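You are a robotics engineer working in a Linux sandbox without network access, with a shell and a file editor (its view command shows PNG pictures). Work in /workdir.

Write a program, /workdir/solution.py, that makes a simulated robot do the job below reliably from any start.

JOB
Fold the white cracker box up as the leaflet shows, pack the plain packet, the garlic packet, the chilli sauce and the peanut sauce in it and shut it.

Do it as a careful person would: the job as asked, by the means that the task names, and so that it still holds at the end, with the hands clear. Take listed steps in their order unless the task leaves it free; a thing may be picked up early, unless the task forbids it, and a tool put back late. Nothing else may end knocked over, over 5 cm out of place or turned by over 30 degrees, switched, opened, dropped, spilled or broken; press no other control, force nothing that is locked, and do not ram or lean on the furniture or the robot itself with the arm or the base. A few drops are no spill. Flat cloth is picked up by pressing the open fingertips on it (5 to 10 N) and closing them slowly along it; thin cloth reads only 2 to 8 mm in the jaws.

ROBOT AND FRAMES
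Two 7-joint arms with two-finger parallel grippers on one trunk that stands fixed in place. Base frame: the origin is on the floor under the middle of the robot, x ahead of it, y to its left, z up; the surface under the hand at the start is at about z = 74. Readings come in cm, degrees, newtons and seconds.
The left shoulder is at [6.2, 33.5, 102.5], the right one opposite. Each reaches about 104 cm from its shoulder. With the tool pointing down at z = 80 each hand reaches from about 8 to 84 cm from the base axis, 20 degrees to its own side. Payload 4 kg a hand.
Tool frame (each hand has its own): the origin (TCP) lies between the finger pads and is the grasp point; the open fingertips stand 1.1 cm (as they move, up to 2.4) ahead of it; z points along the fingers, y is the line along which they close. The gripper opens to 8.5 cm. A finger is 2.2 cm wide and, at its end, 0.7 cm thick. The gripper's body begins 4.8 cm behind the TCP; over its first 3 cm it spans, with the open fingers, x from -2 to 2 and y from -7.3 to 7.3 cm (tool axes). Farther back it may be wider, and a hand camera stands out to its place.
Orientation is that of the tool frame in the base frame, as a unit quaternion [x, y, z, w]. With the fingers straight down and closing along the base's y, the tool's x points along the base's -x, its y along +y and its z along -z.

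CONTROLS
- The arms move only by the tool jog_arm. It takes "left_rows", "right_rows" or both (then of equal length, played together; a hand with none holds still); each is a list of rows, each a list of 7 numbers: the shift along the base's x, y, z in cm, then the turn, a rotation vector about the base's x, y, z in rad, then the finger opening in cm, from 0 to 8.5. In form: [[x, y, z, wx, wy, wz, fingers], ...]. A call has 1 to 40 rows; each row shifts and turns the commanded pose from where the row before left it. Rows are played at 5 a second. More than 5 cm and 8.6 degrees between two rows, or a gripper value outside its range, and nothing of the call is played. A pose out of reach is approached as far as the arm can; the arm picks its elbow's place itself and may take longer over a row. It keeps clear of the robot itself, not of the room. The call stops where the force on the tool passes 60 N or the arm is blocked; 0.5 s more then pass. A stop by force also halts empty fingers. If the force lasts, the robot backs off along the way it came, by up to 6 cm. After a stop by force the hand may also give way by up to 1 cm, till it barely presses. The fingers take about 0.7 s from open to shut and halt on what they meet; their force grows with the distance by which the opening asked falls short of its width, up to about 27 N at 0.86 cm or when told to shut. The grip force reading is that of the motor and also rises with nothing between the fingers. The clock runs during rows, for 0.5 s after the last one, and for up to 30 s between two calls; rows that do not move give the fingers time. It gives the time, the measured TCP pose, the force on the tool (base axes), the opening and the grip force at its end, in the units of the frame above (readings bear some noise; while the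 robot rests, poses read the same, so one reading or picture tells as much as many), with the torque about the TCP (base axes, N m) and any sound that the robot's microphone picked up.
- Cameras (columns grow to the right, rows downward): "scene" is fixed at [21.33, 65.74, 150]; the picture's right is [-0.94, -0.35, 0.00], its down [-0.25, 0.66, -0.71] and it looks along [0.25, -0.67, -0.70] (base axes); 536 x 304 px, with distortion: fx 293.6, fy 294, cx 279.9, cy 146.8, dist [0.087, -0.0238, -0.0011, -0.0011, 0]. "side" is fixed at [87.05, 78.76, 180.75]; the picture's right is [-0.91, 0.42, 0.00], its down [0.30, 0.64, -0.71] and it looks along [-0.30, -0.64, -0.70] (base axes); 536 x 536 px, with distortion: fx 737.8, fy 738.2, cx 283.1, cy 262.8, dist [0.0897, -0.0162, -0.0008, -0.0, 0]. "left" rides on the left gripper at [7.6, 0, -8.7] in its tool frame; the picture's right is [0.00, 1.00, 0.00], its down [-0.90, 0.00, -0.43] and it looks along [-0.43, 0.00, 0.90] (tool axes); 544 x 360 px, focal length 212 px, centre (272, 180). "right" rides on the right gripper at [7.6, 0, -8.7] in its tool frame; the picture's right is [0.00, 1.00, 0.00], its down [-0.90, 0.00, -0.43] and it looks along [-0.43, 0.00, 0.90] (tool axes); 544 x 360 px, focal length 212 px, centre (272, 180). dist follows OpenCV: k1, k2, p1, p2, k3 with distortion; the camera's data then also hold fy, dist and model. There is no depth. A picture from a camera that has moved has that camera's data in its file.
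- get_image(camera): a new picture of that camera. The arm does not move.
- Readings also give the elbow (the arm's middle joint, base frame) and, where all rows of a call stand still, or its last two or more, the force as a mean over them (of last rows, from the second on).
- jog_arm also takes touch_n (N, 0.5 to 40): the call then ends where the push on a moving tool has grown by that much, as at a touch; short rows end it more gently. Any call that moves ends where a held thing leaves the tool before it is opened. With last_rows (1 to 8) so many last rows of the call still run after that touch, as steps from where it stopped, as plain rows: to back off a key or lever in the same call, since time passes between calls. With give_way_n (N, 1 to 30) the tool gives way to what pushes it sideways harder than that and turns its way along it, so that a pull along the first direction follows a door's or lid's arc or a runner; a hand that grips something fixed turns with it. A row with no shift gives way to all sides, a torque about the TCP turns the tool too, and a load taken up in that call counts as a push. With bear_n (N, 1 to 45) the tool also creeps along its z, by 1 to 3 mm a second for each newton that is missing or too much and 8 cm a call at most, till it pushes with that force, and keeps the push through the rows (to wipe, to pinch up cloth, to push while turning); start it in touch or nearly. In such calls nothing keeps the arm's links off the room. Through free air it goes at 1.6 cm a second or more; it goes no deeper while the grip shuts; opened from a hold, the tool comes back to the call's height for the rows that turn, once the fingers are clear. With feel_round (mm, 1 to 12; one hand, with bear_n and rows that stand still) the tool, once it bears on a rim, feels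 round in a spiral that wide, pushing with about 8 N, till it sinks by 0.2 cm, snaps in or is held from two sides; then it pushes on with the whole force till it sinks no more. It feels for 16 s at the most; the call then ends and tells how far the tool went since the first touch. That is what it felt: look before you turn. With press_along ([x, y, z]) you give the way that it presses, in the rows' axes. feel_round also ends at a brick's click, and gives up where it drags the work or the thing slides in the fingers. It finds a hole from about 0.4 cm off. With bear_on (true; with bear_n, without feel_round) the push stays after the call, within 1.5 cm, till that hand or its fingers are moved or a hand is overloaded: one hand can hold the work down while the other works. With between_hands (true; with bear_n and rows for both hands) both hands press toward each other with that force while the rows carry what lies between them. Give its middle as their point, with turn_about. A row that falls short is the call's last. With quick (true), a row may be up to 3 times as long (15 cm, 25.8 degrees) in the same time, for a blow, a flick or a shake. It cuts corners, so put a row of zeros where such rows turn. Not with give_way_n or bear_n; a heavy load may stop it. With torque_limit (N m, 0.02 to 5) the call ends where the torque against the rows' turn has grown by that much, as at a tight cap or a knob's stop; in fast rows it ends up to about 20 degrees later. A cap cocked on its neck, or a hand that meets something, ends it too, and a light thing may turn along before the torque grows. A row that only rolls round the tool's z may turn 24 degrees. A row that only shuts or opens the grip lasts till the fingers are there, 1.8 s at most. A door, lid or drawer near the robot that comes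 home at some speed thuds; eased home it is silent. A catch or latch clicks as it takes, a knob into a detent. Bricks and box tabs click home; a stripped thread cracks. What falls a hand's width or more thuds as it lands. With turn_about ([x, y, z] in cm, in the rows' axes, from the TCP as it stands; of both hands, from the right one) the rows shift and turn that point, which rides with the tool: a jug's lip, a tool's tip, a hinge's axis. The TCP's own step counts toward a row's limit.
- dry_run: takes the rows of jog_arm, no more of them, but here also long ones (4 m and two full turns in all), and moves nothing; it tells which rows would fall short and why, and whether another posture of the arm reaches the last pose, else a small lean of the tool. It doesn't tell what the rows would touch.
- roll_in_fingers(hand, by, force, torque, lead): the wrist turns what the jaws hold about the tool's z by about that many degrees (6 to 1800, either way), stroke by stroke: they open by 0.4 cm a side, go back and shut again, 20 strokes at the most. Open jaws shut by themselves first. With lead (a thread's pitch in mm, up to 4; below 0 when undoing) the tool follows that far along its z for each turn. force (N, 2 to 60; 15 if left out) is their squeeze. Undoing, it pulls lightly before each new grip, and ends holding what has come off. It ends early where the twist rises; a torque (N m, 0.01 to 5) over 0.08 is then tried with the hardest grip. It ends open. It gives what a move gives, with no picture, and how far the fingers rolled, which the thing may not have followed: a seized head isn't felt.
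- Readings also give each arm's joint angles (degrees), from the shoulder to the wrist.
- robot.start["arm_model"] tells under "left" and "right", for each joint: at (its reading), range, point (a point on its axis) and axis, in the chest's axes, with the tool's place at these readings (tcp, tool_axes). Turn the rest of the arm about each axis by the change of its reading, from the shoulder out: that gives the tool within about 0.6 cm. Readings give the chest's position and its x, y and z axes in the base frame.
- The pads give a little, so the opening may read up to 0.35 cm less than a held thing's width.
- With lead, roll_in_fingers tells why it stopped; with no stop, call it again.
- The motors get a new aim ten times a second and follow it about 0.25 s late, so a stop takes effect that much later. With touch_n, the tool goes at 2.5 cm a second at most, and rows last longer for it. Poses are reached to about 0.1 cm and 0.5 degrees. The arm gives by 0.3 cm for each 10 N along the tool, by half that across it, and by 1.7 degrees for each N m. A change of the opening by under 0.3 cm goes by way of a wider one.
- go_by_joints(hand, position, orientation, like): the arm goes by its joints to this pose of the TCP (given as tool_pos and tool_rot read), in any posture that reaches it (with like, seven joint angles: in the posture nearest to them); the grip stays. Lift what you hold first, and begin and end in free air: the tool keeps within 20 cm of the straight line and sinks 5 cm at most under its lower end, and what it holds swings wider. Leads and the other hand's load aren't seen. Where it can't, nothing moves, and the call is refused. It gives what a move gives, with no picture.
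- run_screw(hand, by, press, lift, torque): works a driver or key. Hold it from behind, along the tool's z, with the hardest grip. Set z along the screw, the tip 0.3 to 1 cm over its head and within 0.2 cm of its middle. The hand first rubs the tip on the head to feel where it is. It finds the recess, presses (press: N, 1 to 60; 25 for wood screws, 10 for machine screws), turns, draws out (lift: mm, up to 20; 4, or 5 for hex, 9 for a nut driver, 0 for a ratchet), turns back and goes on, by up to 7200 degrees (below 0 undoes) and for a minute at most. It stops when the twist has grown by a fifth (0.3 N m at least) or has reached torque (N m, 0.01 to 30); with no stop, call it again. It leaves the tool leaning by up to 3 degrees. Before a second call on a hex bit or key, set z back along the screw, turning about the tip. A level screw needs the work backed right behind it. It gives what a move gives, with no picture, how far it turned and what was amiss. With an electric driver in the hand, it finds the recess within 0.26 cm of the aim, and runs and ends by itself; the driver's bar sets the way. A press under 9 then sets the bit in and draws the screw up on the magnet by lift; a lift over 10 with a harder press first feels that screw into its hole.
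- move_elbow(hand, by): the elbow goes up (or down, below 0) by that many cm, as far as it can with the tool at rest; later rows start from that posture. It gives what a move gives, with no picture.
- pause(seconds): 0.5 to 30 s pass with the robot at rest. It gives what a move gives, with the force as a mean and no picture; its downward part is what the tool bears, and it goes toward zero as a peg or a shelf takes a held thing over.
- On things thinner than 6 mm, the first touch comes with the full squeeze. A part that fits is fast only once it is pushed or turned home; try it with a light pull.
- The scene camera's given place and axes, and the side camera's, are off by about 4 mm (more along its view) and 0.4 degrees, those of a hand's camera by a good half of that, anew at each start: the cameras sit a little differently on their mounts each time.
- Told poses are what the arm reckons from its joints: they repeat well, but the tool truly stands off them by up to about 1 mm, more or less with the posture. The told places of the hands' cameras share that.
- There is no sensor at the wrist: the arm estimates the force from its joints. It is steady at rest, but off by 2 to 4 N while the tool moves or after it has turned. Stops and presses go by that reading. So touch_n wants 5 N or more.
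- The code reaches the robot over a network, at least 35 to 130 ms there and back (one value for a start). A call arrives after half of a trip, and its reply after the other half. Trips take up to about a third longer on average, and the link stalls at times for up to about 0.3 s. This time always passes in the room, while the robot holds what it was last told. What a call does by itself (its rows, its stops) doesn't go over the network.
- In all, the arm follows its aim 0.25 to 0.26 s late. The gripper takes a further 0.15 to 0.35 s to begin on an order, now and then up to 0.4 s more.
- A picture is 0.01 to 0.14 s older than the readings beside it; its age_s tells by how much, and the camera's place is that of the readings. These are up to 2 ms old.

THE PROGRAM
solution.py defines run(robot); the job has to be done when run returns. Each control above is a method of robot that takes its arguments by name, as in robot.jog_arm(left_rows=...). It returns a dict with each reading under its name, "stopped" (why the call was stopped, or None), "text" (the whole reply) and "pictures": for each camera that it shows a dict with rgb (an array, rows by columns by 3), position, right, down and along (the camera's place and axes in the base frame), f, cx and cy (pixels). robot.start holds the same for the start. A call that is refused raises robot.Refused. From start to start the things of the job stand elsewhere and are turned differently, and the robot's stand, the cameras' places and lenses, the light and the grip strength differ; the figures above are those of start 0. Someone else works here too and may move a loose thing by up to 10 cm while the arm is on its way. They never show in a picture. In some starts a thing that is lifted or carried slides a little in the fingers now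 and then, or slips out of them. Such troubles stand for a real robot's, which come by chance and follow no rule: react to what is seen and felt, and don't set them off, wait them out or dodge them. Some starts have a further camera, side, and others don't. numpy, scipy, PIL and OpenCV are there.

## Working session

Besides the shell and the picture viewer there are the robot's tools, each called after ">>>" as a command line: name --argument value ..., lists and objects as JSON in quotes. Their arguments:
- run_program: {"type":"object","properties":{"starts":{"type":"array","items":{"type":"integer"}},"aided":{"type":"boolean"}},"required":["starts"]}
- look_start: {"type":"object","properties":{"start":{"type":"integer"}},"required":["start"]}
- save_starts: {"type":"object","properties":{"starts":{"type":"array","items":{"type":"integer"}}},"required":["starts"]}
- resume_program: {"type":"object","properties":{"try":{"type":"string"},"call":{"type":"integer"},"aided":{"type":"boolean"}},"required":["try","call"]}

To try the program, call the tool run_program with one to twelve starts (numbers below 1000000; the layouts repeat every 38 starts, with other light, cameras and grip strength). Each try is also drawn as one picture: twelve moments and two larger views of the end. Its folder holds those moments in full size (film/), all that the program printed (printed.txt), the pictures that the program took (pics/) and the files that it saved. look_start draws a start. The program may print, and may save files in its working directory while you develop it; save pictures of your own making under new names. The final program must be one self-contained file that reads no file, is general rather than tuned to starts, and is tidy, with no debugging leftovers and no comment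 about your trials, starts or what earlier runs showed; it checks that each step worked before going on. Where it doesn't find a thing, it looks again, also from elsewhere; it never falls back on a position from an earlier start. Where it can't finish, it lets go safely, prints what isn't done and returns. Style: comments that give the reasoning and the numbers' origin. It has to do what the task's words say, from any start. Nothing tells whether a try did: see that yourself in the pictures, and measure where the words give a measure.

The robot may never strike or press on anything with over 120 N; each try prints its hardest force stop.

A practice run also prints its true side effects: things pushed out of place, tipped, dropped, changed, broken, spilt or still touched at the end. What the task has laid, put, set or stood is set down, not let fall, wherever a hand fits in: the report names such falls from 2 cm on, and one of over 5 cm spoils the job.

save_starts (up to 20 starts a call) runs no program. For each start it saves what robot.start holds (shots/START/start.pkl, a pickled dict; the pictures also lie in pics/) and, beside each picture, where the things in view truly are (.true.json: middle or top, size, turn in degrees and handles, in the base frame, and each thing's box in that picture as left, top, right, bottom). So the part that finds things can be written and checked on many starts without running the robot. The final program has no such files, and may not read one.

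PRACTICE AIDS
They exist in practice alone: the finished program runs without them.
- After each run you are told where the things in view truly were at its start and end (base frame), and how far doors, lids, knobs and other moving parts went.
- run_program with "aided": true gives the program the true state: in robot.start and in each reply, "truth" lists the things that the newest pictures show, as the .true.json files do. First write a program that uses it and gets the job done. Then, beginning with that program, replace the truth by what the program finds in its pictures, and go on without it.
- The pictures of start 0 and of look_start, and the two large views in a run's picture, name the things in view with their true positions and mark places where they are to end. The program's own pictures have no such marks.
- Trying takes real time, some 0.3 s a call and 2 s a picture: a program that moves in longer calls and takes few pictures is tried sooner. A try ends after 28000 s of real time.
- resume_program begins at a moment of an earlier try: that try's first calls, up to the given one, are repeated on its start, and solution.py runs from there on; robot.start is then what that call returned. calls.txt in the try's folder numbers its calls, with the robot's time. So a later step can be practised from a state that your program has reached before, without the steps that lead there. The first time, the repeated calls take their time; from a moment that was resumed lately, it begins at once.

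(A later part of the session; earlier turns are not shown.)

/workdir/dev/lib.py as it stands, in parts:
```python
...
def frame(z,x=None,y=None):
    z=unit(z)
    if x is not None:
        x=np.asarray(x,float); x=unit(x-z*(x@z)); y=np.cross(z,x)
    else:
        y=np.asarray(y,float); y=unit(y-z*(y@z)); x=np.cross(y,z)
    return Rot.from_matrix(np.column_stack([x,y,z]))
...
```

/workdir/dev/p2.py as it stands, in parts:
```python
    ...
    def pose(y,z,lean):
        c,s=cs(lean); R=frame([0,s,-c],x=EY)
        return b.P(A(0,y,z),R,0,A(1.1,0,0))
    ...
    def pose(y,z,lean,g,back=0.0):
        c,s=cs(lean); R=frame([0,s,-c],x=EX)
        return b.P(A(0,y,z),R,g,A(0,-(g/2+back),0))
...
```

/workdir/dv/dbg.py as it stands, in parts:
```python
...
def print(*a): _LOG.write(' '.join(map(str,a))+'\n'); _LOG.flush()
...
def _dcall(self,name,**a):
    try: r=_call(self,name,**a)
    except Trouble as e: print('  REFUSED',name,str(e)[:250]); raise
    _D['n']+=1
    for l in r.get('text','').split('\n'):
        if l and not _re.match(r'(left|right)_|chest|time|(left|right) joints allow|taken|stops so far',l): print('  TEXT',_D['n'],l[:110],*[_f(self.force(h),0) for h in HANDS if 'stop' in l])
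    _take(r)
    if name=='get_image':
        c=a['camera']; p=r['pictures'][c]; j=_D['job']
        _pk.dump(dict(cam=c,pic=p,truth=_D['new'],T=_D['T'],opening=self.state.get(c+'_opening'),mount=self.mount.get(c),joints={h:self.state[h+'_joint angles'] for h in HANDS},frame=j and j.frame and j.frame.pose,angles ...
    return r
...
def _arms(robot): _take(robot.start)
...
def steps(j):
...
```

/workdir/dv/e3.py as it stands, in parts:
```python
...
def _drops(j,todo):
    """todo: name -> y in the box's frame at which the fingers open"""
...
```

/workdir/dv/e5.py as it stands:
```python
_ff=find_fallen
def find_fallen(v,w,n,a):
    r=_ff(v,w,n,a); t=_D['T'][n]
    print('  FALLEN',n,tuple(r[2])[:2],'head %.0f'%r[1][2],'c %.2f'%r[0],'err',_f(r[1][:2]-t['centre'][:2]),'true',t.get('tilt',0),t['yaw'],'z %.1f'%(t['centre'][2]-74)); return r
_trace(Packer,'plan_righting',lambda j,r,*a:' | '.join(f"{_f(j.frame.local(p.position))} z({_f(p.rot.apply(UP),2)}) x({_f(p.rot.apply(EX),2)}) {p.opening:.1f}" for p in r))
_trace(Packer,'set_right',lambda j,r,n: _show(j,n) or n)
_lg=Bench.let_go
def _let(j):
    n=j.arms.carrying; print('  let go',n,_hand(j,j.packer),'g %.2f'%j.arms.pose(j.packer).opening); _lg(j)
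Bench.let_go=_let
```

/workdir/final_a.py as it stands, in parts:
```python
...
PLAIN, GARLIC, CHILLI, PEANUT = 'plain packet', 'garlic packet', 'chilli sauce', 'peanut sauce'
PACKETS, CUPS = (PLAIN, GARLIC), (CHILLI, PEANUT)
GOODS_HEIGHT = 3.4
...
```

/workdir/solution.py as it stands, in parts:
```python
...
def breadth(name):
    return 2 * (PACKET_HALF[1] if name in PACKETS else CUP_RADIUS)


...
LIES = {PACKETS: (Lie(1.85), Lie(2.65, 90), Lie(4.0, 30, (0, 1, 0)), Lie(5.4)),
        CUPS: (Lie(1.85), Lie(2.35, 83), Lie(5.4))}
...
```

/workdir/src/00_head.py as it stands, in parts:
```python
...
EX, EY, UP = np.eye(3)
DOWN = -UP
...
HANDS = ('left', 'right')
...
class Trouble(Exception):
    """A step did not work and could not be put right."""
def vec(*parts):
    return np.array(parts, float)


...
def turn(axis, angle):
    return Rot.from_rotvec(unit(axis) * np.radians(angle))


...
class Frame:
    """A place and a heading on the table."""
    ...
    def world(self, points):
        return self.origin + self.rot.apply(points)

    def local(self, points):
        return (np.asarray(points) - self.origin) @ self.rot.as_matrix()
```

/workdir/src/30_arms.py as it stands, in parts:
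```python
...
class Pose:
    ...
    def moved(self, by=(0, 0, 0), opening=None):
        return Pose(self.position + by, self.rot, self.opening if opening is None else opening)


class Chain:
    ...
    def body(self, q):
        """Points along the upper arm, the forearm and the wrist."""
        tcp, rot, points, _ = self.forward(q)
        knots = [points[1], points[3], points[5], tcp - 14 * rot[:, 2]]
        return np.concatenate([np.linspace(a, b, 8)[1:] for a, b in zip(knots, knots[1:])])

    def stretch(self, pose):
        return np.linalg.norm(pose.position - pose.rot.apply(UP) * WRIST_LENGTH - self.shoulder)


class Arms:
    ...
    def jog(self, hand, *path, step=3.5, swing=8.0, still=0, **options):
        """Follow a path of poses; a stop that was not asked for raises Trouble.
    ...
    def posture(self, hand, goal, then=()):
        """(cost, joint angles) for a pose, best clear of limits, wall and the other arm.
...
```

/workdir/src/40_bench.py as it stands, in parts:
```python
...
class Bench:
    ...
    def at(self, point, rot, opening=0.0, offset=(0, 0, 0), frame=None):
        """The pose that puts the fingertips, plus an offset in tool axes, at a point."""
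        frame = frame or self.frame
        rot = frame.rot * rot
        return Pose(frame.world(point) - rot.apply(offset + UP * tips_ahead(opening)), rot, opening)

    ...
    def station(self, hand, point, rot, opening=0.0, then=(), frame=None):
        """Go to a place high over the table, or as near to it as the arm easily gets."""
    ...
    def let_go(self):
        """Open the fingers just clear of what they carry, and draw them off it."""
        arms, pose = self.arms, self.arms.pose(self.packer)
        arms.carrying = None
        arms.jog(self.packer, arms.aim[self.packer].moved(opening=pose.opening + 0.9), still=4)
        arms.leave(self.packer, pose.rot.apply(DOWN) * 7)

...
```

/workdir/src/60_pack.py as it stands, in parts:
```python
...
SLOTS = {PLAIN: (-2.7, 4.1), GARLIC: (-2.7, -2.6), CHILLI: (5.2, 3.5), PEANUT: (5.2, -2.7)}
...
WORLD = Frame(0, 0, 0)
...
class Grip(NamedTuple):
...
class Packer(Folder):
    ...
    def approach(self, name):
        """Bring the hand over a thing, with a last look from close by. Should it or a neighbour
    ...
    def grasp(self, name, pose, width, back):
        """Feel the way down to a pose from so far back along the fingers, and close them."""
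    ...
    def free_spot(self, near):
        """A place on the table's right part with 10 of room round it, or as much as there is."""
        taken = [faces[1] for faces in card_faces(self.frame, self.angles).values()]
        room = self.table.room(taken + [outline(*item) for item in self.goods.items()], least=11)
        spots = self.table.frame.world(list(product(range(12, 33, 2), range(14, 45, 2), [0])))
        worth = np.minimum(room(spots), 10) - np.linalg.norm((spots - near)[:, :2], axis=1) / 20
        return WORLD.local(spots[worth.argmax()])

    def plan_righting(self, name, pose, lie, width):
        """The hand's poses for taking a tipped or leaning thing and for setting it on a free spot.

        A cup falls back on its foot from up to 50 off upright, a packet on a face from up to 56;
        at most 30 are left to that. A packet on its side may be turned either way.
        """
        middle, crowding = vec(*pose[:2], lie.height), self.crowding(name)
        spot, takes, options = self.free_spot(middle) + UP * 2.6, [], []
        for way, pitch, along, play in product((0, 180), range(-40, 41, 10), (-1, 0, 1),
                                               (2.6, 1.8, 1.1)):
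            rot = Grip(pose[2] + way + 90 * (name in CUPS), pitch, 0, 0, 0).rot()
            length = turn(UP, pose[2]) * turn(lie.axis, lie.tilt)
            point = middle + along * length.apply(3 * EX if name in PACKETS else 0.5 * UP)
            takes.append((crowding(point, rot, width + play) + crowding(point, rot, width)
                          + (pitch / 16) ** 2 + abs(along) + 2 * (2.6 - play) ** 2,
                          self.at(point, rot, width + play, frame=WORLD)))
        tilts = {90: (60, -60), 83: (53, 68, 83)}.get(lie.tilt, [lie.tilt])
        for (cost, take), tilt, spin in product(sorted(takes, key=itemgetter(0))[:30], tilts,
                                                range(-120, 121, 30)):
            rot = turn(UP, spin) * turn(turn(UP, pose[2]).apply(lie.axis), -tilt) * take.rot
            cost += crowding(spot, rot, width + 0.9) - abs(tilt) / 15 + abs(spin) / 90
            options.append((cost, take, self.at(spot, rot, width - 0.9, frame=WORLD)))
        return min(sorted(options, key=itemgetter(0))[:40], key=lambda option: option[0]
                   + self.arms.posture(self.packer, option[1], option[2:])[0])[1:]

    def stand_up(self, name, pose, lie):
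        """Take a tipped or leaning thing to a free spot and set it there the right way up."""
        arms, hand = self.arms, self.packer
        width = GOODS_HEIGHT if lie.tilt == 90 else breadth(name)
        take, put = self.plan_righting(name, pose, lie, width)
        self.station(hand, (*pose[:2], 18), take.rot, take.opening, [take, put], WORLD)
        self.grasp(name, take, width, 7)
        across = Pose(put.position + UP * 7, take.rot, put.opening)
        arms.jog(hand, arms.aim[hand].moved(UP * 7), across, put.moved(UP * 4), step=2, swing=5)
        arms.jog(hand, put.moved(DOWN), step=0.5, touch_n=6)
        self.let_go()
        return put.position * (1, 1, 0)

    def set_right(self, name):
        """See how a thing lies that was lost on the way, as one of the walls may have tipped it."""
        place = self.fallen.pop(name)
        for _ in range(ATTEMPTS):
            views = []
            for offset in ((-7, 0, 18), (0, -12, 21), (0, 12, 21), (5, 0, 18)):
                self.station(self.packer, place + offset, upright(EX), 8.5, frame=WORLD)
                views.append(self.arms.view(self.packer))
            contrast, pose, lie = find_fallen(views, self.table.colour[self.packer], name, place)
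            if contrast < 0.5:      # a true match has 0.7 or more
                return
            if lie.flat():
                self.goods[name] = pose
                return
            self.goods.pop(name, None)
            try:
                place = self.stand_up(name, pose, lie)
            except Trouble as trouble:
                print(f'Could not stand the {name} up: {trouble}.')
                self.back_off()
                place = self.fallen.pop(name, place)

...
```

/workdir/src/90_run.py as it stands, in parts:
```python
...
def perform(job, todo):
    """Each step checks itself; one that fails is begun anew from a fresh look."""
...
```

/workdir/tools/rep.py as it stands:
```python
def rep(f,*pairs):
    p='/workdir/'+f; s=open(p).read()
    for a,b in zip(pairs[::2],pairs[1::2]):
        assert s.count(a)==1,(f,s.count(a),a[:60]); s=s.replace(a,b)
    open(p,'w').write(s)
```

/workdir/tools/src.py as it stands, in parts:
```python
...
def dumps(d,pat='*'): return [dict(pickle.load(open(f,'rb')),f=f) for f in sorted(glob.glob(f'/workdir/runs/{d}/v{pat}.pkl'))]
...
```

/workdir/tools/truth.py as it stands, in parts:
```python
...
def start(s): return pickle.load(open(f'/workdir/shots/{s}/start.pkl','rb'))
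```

```bash
cd /workdir; grep -v " look \| notice \| carry \| set_down \|plan_grip" runs/100_start1391/log.txt | cut -c1-170 | sed 's/the force on the tool changed.*now//' | tail -n +4
```

```text
293 == 17 pack t=608 e(0.2,-0.1,0.6) 
300 grasp g=4.87 33N 
  STATE garlic packet tilt 90 yaw 9.0 local -3.7,-11.7,2.5
304 FAIL 18 e(0.2,-0.1,0.6) 
Could not pack the garlic packet: dropped for practice.
  let go garlic packet r(-3.9,-9.2,8.4) F(1,-1,-1) g 6.69
  FALLEN garlic packet (2.65, 90) head 189 c 0.79 err 0.2,0.2 true 90 9.0 z 2.5
323 plan_righting -6.8,-11.9,4.8 z(0.17,0.03,-0.98) x(-0.97,-0.15,-0.17) 4.5 | -12.5,-16.8,3.8 z(0.30,-0.82,-0.49) x(-0.95,-0.30,-0.09) 2.5 
328 grasp g=3.33 37N 
  TEXT 330 stopped in row 10 (right hand):   1,3,-0 1,-1,3
  let go garlic packet r(-11.8,-18.6,2.6) F(1,-1,3) g 3.33
  FALLEN garlic packet (1.85, 0.0) head 4 c 0.84 err 0.2,0.1 true 0 4.0 z 1.7
  STATE garlic packet tilt 0 yaw 4.0 local -9.6,-16.2,1.7
343 set_right garlic packet 
350 grasp g=4.87 33N 
  let go garlic packet r(-2.7,-2.6,1.7) F(-1,-2,1) g 4.87
357 == 18 pack t=723 e(0.2,0.0,0.1) 
364 grasp g=4.68 34N 
  STATE chilli sauce tilt 83 yaw -176.0 local 7.1,-5.3,2.5
368 FAIL 19 e(0.2,0.0,0.1) 
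Could not pack the chilli sauce: dropped for practice.
  let go chilli sauce r(3.5,-6.9,8.4) F(1,-1,-1) g 6.64
  FALLEN chilli sauce (2.35, 83) head 185 c 0.91 err 0.1,0.1 true 83 -176.0 z 2.5
382 plan_righting 7.1,-5.3,3.9 z(0.00,0.00,-1.00) x(-0.09,1.00,0.00) 7.4 | -1.6,-17.8,3.4 z(0.84,-0.39,-0.37) x(0.34,-0.16,0.93) 3.9 
387 grasp g=4.87 34N 
  TEXT 388 right hand out of reach, approached as far as the arm can: row 26 (row 26: joint 4 at its end (1 is at the sho
  TEXT 388 the right upper arm leant on something, up to 48 N
  TEXT 388 hardest press of base, trunk or arm so far: 42 N
  TEXT 388 stopped in row 26 (right hand): the arm was blocked (upper arm on something outside); the commanded pose is no 1,2,0 2,3,-1
Could not stand the chilli sauce up: a move of the right hand ended early: stopped in row 26 (right hand): the arm was blocked (upper arm on something outside); the comma
  TEXT 389 the right upper arm leant on something, up to 57 N
  TEXT 389 hardest press of base, trunk or arm so far: 53 N
  TEXT 389 stopped in row 3 (right hand):  l 3,4,0 -2,5,-0
  let go chilli sauce r(-0.7,-17.0,6.7) F(-3,5,-0) g 4.84
  TEXT 390 the right upper arm leant on something, up to 22 N
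  TEXT 390 hardest press of base, trunk or arm so far: 53 N
  TEXT 391 right hand out of reach, approached as far as the arm can: row 1 (row 1: joint 4 at its end (1 is at the shoul
  TEXT 391 the right upper arm leant on something, up to 55 N
  TEXT 391 hardest press of base, trunk or arm so far: 53 N
  TEXT 391 stopped in row 1 (right hand): the arm was blocked (upper arm on something outside); the commanded pose is now 2,3,-1 -2,-1,1
  TEXT 392 hardest press of base, trunk or arm so far: 53 N
  TEXT 393 hardest press of base, trunk or arm so far: 53 N
  TEXT 394 hardest press of base, trunk or arm so far: 53 N
  TEXT 396 hardest press of base, trunk or arm so far: 53 N
  TEXT 398 hardest press of base, trunk or arm so far: 53 N
  TEXT 400 hardest press of base, trunk or arm so far: 53 N
  FALLEN chilli sauce (2.35, 83) head 140 c 0.87 err 0.2,0.1 true 83 137.0 z 2.5
401 plan_righting 1.2,-16.2,3.8 z(-0.11,-0.13,-0.98) x(0.63,0.76,-0.17) 7.4 | -1.2,-17.5,3.8 z(0.65,-0.54,-0.53) x(0.41,-0.34,0.85) 3.9 BW=31
  TEXT 402 hardest press of base, trunk or arm so far: 53 N
  TEXT 403 hardest press of base, trunk or arm so far: 53 N
  TEXT 404 hardest press of base, trunk or arm so far: 53 N
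  TEXT 405 hardest press of base, trunk or arm so far: 53 N
405 grasp g=5.01 39N 
  TEXT 406 hardest press of base, trunk or arm so far: 53 N
  TEXT 407 hardest press of base, trunk or arm so far: 53 N
  TEXT 407 stopped in row 5 (right hand):  l 1,5,-0 2,-1,-0
  let go chilli sauce r(0.3,-18.6,5.1) F(2,-1,-0) g 4.96
  TEXT 408 hardest press of base, trunk or arm so far: 53 N
  TEXT 409 hardest press of base, trunk or arm so far: 53 N
  TEXT 410 hardest press of base, trunk or arm so far: 53 N
  TEXT 411 hardest press of base, trunk or arm so far: 53 N
  TEXT 412 hardest press of base, trunk or arm so far: 53 N
  TEXT 414 hardest press of base, trunk or arm so far: 53 N
  TEXT 416 hardest press of base, trunk or arm so far: 53 N
  TEXT 418 hardest press of base, trunk or arm so far: 53 N
  FALLEN chilli sauce (1.85, 0.0) head 105 c 0.64 err -0.5,0.7 true 63 54.0 z 3.3
  STATE chilli sauce tilt 63 yaw 54.0 local 0.9,-19.2,3.3
419 set_right chilli sauce 
  TEXT 420 hardest press of base, trunk or arm so far: 53 N
  TEXT 422 hardest press of base, trunk or arm so far: 53 N
  TEXT 424 hardest press of base, trunk or arm so far: 53 N
  TEXT 425 hardest press of base, trunk or arm so far: 53 N
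  TEXT 427 hardest press of base, trunk or arm so far: 53 N
  TEXT 429 hardest press of base, trunk or arm so far: 53 N
  TEXT 430 hardest press of base, trunk or arm so far: 53 N
  TEXT 432 hardest press of base, trunk or arm so far: 53 N
  TEXT 434 hardest press of base, trunk or arm so far: 53 N
  TEXT 435 hardest press of base, trunk or arm so far: 53 N
  TEXT 436 hardest press of base, trunk or arm so far: 53 N
  TEXT 436 stopped in row 3 (right hand):  l 2,4,1 1,0,-1
436 FAIL 19 e(-8.7,18.0,130.3) BW=36
Could not pack the chilli sauce: a finger met something beside the chilli sauce.
  TEXT 437 hardest press of base, trunk or arm so far: 53 N
  TEXT 438 hardest press of base, trunk or arm so far: 53 N
  TEXT 439 hardest press of base, trunk or arm so far: 53 N
  TEXT 441 hardest press of base, trunk or arm so far: 53 N
  TEXT 443 hardest press of base, trunk or arm so far: 53 N
444 FAIL 19 e(-8.6,18.1,130.7) 
Could not pack the chilli sauce: the box is not to be seen.
  TEXT 445 hardest press of base, trunk or arm so far: 53 N
  TEXT 447 hardest press of base, trunk or arm so far: 53 N
  TEXT 449 hardest press of base, trunk or arm so far: 53 N
450 FAIL 19 e(-8.6,18.1,130.7) 
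Could not pack the chilli sauce: the box is not to be seen.
  TEXT 451 hardest press of base, trunk or arm so far: 53 N
  TEXT 453 hardest press of base, trunk or arm so far: 53 N
  TEXT 455 hardest press of base, trunk or arm so far: 53 N
456 FAIL 19 e(-8.6,18.1,130.7) 
Could not pack the chilli sauce: the box is not to be seen.
Not done: pack the chilli sauce; pack the peanut sauce; check the goods.
  STATE plain packet tilt 16 yaw -131.0 local 11.4,-14.5,4.2
  STATE garlic packet tilt 16 yaw -131.0 local 7.7,-11.4,2.8
  STATE chilli sauce tilt 68 yaw 54.0 local -0.3,-19.4,3.1
  STATE peanut sauce tilt 0 yaw -54.0 local 8.9,-27.8,1.7
```

```bash
cd /workdir; python3 - <<'EOF'
import sys,re; sys.path.insert(0,'tools')
from rep import rep
s=open('src/60_pack.py').read()
a=s.index("    def plan_righting"); b=s.index("    def set_right")
s=s[:a]+'''    def plan_righting(self, name, pose, lie, width):
        """The hand's path from taking a tipped or leaning thing to setting it on a free spot.

        A cup falls back on its foot from up to 50 off upright, a packet on a face from up to 56;
        30 to 35 are left to that, so that the hand need not lean far.
        """
        middle, crowding = vec(*pose[:2], lie.height), self.crowding(name)
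        spot, takes, options = self.free_spot(middle) + UP * 2.6, [], []
        length = (turn(UP, pose[2]) * turn(lie.axis, lie.tilt)).apply(
            3 * EX if name in PACKETS else 0.5 * UP)
        for way, pitch, along, play in product((0, 180), range(-30, 31, 10), (-1, 0, 1),
                                               (2.6, 1.8, 1.1)):
            rot = Grip(pose[2] + way + 90 * (name in CUPS), pitch, 0, 0, 0).rot()
            point = middle + along * length
            takes.append((crowding(point, rot, width + play) + crowding(point, rot, width)
                          + (pitch / 20) ** 2 + abs(along) + 2 * (2.6 - play) ** 2,
                          self.at(point, rot, width + play, frame=WORLD)))
        axis = turn(UP, pose[2]).apply(lie.axis)
        tilts = {90: (55, -55), 83: (55,)}.get(lie.tilt, [lie.tilt])
        for (cost, take), tilt, spin in product(sorted(takes, key=itemgetter(0))[:40], tilts,
                                                range(-90, 91, 30)):
            rot = turn(UP, spin) * turn(axis, -tilt) * take.rot
            put = self.at(spot, rot, width - 0.9, frame=WORLD)
            # With the wrist near the shoulder, a turn of the hand would swing the elbow about.
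            cramped = max(0, 42 - self.arms.chain[self.packer].stretch(put))
            cost += (crowding(spot, rot, width + 0.9) + cramped ** 2 / 10 + abs(spin) / 60
                     + 5 * (1 + rot.apply(UP)[2]))
            options.append((cost, [take, Pose(take.position + UP * 7, take.rot, put.opening),
                                   Pose(put.position + UP * 7, take.rot, put.opening),
                                   put.moved(UP * 4), put]))
        options = [(cost, self.arms.posture(self.packer, path[0], path[1:])[0], path)
                   for cost, path in sorted(options, key=itemgetter(0))[:40]]
        _, strain, path = min(options, key=lambda option: option[0] + option[1])
        if strain > 15:     # a pose out of reach counts 20
            raise Trouble(f'the arm has no room to turn the {name}')
        return path

    def stand_up(self, name, pose, lie):
        """Take a tipped or leaning thing to a free spot and set it there the right way up."""
        width = GOODS_HEIGHT if lie.tilt == 90 else breadth(name)
        take, *way, put = self.plan_righting(name, pose, lie, width)
        self.station(self.packer, (*pose[:2], 18), take.rot, take.opening, [take, *way], WORLD)
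        self.grasp(name, take, width, 7)
        self.arms.jog(self.packer, *way, step=2, swing=5)
        self.arms.jog(self.packer, put.moved(DOWN), step=0.5, touch_n=6)
        self.let_go()
        return put.position * (1, 1, 0)

'''+s[b:]
open('src/60_pack.py','w').write(s)
rep('dv/e5.py',"for p in r))","for p in r[::4]))")
rep('dv/dbg.py',"taken|stops so far'","taken|stops so far|hardest press'")
EOF
cat > tools/t27.py <<'EOF'
# righting planner on random lies: follow the path in small steps and report the worst margins
from src import *
import sys,time
class R:
    class Refused(Exception): pass
def load(d):
    S=pickle.load(open(d+'/s_16.pkl','rb')); st=dict(start(0)); st['arm_model']=S['model']
    last=[r for r in dumps(d.split('/')[-1]) if int(r['f'].split('/v')[-1][:3])<=S['n']+12][-1]
    for h in HANDS: st[h+'_joint angles']=last['joints'][h]
    r=R(); r.start=st; j=Packer(r); j.frame=Frame(*S['frame']); j.angles=S['angles']; j.remote,j.fore,j.aft,j.packer=S['roles']; vars(j.table).update(S['table']); j.arms.wall=j.table.frame=Frame(*j.table.frame); j.goods=dict(S['goods']); return j
rng=np.random.default_rng(int(sys.argv[2]))
for d in sorted(glob.glob('/workdir/runs/'+sys.argv[1]+'_*')):
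    j=load(d); row=[]
    for name,lie in ((CHILLI,LIES[CUPS][1]),(GARLIC,LIES[PACKETS][1])):
        inside=rng.random()<.4; h=rng.choice([0,180]) if name in PACKETS else (180 if inside else 0)
        p=j.frame.world((rng.uniform(2,6) if name in CUPS else -3,(-5.2 if name in CUPS else -3.5) if inside else -10.6 if name in CUPS else -12,0)); pose=vec(*p[:2],j.frame.yaw+h+rng.uniform(-1,1)*(30 if name in CUPS else 10))
        g=j.goods.pop(name); t=time.time()
        try: path=j.plan_righting(name,pose,lie,3.4 if name in PACKETS else 4.8)
        except Trouble as e: row.append('NO ROOM'); j.goods[name]=g; continue
        j.goods[name]=g; ch=j.arms.chain[j.packer]; c,q=j.arms.posture(j.packer,path[0],path[1:]); room=wall=low=st=99
        for a,b in zip(path,path[1:]):
            for s in np.linspace(0,1,10)[1:]:
                P=Pose(a.position+s*(b.position-a.position),Rot.from_rotvec((b.rot*a.rot.inv()).as_rotvec()*s)*a.rot); q=ch.approach(q,P)
                room=min(room,np.degrees(np.minimum(q-ch.limit[:,0],ch.limit[:,1]-q)).min()); B=ch.body(q); wall=min(wall,j.arms.wall.local(B)[:,1].min()); low=min(low,B[:-6,2].min()-74); st=min(st,ch.stretch(P))
        ln=lambda p: np.degrees(np.arccos(-p.rot.apply(UP)[2]))
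        row.append(f"{'in ' if inside else 'out'} c{c:.0f} lean {ln(path[0]):.0f}/{ln(path[-1]):.0f} joint {room:.0f} wall {wall:.0f} low {low:.0f} st {st:.0f} {time.time()-t:.0f}s")
    print(d[-4:],' | '.join(row),flush=True)
EOF
export OMP_NUM_THREADS=1 OPENBLAS_NUM_THREADS=1; (python3 tools/t27.py 088 1 >/tmp/b 2>&1 &); python3 tools/t27.py 093 2; sleep 5; cat /tmp/b
```

```text
1331 in  c1 lean 20/35 joint 34 wall 21 low 28 st 42 4s | in  c0 lean 10/56 joint 31 wall 27 low 20 st 46 4s
1391 in  c1 lean 20/35 joint 22 wall 17 low 28 st 55 4s | out c0 lean nan/55 joint 24 wall 17 low 20 st 37 3s
1432 in  c1 lean 20/35 joint 45 wall 18 low 28 st 50 4s | out c0 lean 0/55 joint 21 wall 22 low 20 st 36 3s
1471 out c0 lean 20/35 joint 35 wall 17 low 28 st 43 4s | in  c0 lean 10/56 joint 32 wall 17 low 20 st 42 4s
1000 out c0 lean 20/35 joint 46 wall 15 low 28 st 49 4s | out c1 lean 0/55 joint 35 wall 16 low 20 st 44 4s
Traceback (most recent call last):
  File "/workdir/tools/t27.py", line 13, in <module>
    j=load(d); row=[]
  File "/workdir/tools/t27.py", line 7, in load
    S=pickle.load(open(d+'/s_16.pkl','rb')); st=dict(start(0)); st['arm_model']=S['model']
                  ~~~~^^^^^^^^^^^^^^^^^^^^
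FileNotFoundError: [Errno 2] No such file or directory: '/workdir/runs/088_start1040/s_16.pkl'
/workdir/tools/t27.py:25: RuntimeWarning: invalid value encountered in arccos
  ln=lambda p: np.degrees(np.arccos(-p.rot.apply(UP)[2]))
Traceback (most recent call last):
  File "/workdir/tools/t27.py", line 13, in <module>
    j=load(d); row=[]
  File "/workdir/tools/t27.py", line 7, in load
    S=pickle.load(open(d+'/s_16.pkl','rb')); st=dict(start(0)); st['arm_model']=S['model']
                  ~~~~^^^^^^^^^^^^^^^^^^^^
FileNotFoundError: [Errno 2] No such file or directory: '/workdir/runs/093_start1510/s_16.pkl'
```

```bash
cd /workdir; ls runs/093_start1510 | tr '\n' ' ' | cut -c1-300; echo; du -sh runs; df -h /workdir | tail -1; ls -d runs/09[3]_*/s_16.pkl runs/08*/s_16.pkl | wc -l; sed -i "s|^for d in sorted(glob.glob('/workdir/runs/'+sys.argv\[1\]+'_\*')):|for d in [f[:-9] for f in sorted(glob.glob('/workdir/runs/'+sys.argv[1]+'_*/s_16.pkl'))]:|; s|np.arccos(-p.rot.apply(UP)\[2\])|np.arccos(min(1,-p.rot.apply(UP)[2]))|" tools/t27.py; export OMP_NUM_THREADS=1 OPENBLAS_NUM_THREADS=1; (python3 tools/t27.py 088 3 >/tmp/b 2>&1 &); python3 tools/t27.py 093 4; sleep 8; cat /tmp/b
```

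```text
calls.txt film.png log.txt printed.txt solution.py v005_left.pkl v008_left.pkl v010_left.pkl v013_right.pkl v016_right.pkl v017_scene.pkl v019_right.pkl v021_right.pkl v023_right.pkl v027_right.pkl v032_left.pkl v044_left.pkl v050_left.pkl v056_left.pkl v061_right.pkl v067_left.pkl v079_left.pkl v08

12G	runs
/dev/vda        252G   20G   62G  25% /
19
1331 out c3 lean 20/35 joint 21 wall 20 low 28 st 51 5s | in  c0 lean 0/55 joint 19 wall 32 low 20 st 35 4s
1391 out c0 lean 20/35 joint 45 wall 17 low 28 st 48 4s | out c0 lean 0/55 joint 23 wall 17 low 20 st 37 4s
1432 out c0 lean 20/35 joint 44 wall 19 low 28 st 48 4s | out c0 lean 0/55 joint 21 wall 22 low 20 st 36 5s
1471 out c0 lean 10/45 joint 33 wall 17 low 24 st 47 4s | out c0 lean 10/56 joint 19 wall 17 low 20 st 35 3s
1549 out c0 lean 10/45 joint 26 wall 16 low 24 st 39 3s | out c1 lean 0/55 joint 13 wall 16 low 20 st 42 3s
1588 in  c1 lean 10/45 joint 20 wall 17 low 24 st 48 3s | out c1 lean 0/55 joint 15 wall 17 low 20 st 37 3s
1627 out c3 lean 10/45 joint 38 wall 10 low 24 st 46 3s | out c2 lean 10/56 joint 10 wall 16 low 20 st 50 5s
1666 in  c1 lean 20/35 joint 21 wall 16 low 28 st 53 4s | in  c3 lean 10/56 joint 10 wall 14 low 20 st 50 4s
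1705 in  c0 lean 20/35 joint 32 wall 19 low 28 st 49 3s | out c1 lean 0/55 joint 39 wall 17 low 20 st 45 3s
1783 out c1 lean 20/35 joint 45 wall 14 low 28 st 49 3s | out c1 lean 10/56 joint 15 wall 16 low 20 st 33 4s
1000 in  c1 lean 30/25 joint 23 wall 16 low 29 st 49 5s | out c1 lean 0/55 joint 35 wall 16 low 20 st 44 5s
1081 out c0 lean 10/45 joint 50 wall 17 low 24 st 50 5s | in  c0 lean 0/55 joint 37 wall 18 low 20 st 47 5s
1120 out c0 lean 10/45 joint 45 wall 17 low 24 st 49 5s | out c2 lean 10/56 joint 10 wall 16 low 20 st 50 5s
1160 out c0 lean 10/45 joint 19 wall 21 low 24 st 46 4s | in  c0 lean 0/55 joint 27 wall 15 low 20 st 40 4s
1200 in  c13 lean 30/25 joint 45 wall 8 low 29 st 48 3s | out c0 lean 10/56 joint 23 wall 17 low 20 st 36 3s
1240 in  c0 lean 30/25 joint 30 wall 16 low 29 st 42 3s | in  c0 lean 0/55 joint 32 wall 15 low 20 st 41 3s
t881 out c0 lean 10/45 joint 46 wall 16 low 24 st 49 3s | in  c0 lean 0/55 joint 48 wall 16 low 20 st 50 4s
t921 in  c1 lean 30/25 joint 23 wall 17 low 30 st 54 5s | out c1 lean 0/55 joint 22 wall 19 low 20 st 37 4s
```

```bash
cd /workdir; python3 - <<'EOF'
import sys,re; sys.path.insert(0,'tools')
from rep import rep
rep('src/60_pack.py','''        options = [(cost, self.arms.posture(self.packer, path[0], path[1:])[0], path)
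                   for cost, path in sorted(options, key=itemgetter(0))[:40]]
        _, strain, path = min(options, key=lambda option: option[0] + option[1])
        if strain > 15:     # a pose out of reach counts 20
            raise Trouble(f'the arm has no room to turn the {name}')
        return path
''','''        for _, path in sorted(options, key=itemgetter(0))[:60]:
            # Up to 4, the joints stay some 10 from their ends and the arm clear of the wall.
            if self.arms.posture(self.packer, path[0], path[1:])[0] < 4:
                return path
        raise Trouble(f'the arm has no room to turn the {name}')
''')
EOF
cat > dv/e6.py <<'EOF'
def run(robot):
    _arms(robot); j=Packer(robot); rng=np.random.default_rng(int(abs(robot.start['left_tool_pos'][0])*1000))
    todo={n:rng.uniform(-9.4,-6.6) for n in rng.choice(list(SLOTS),3,replace=False)}; print('DROPS',{k[:6]:round(v,1) for k,v in todo.items()})
    _drops(j,todo); perform(j,steps(j))
EOF
./build e3.py e5.py e6.py
```

```text
(no output)
```

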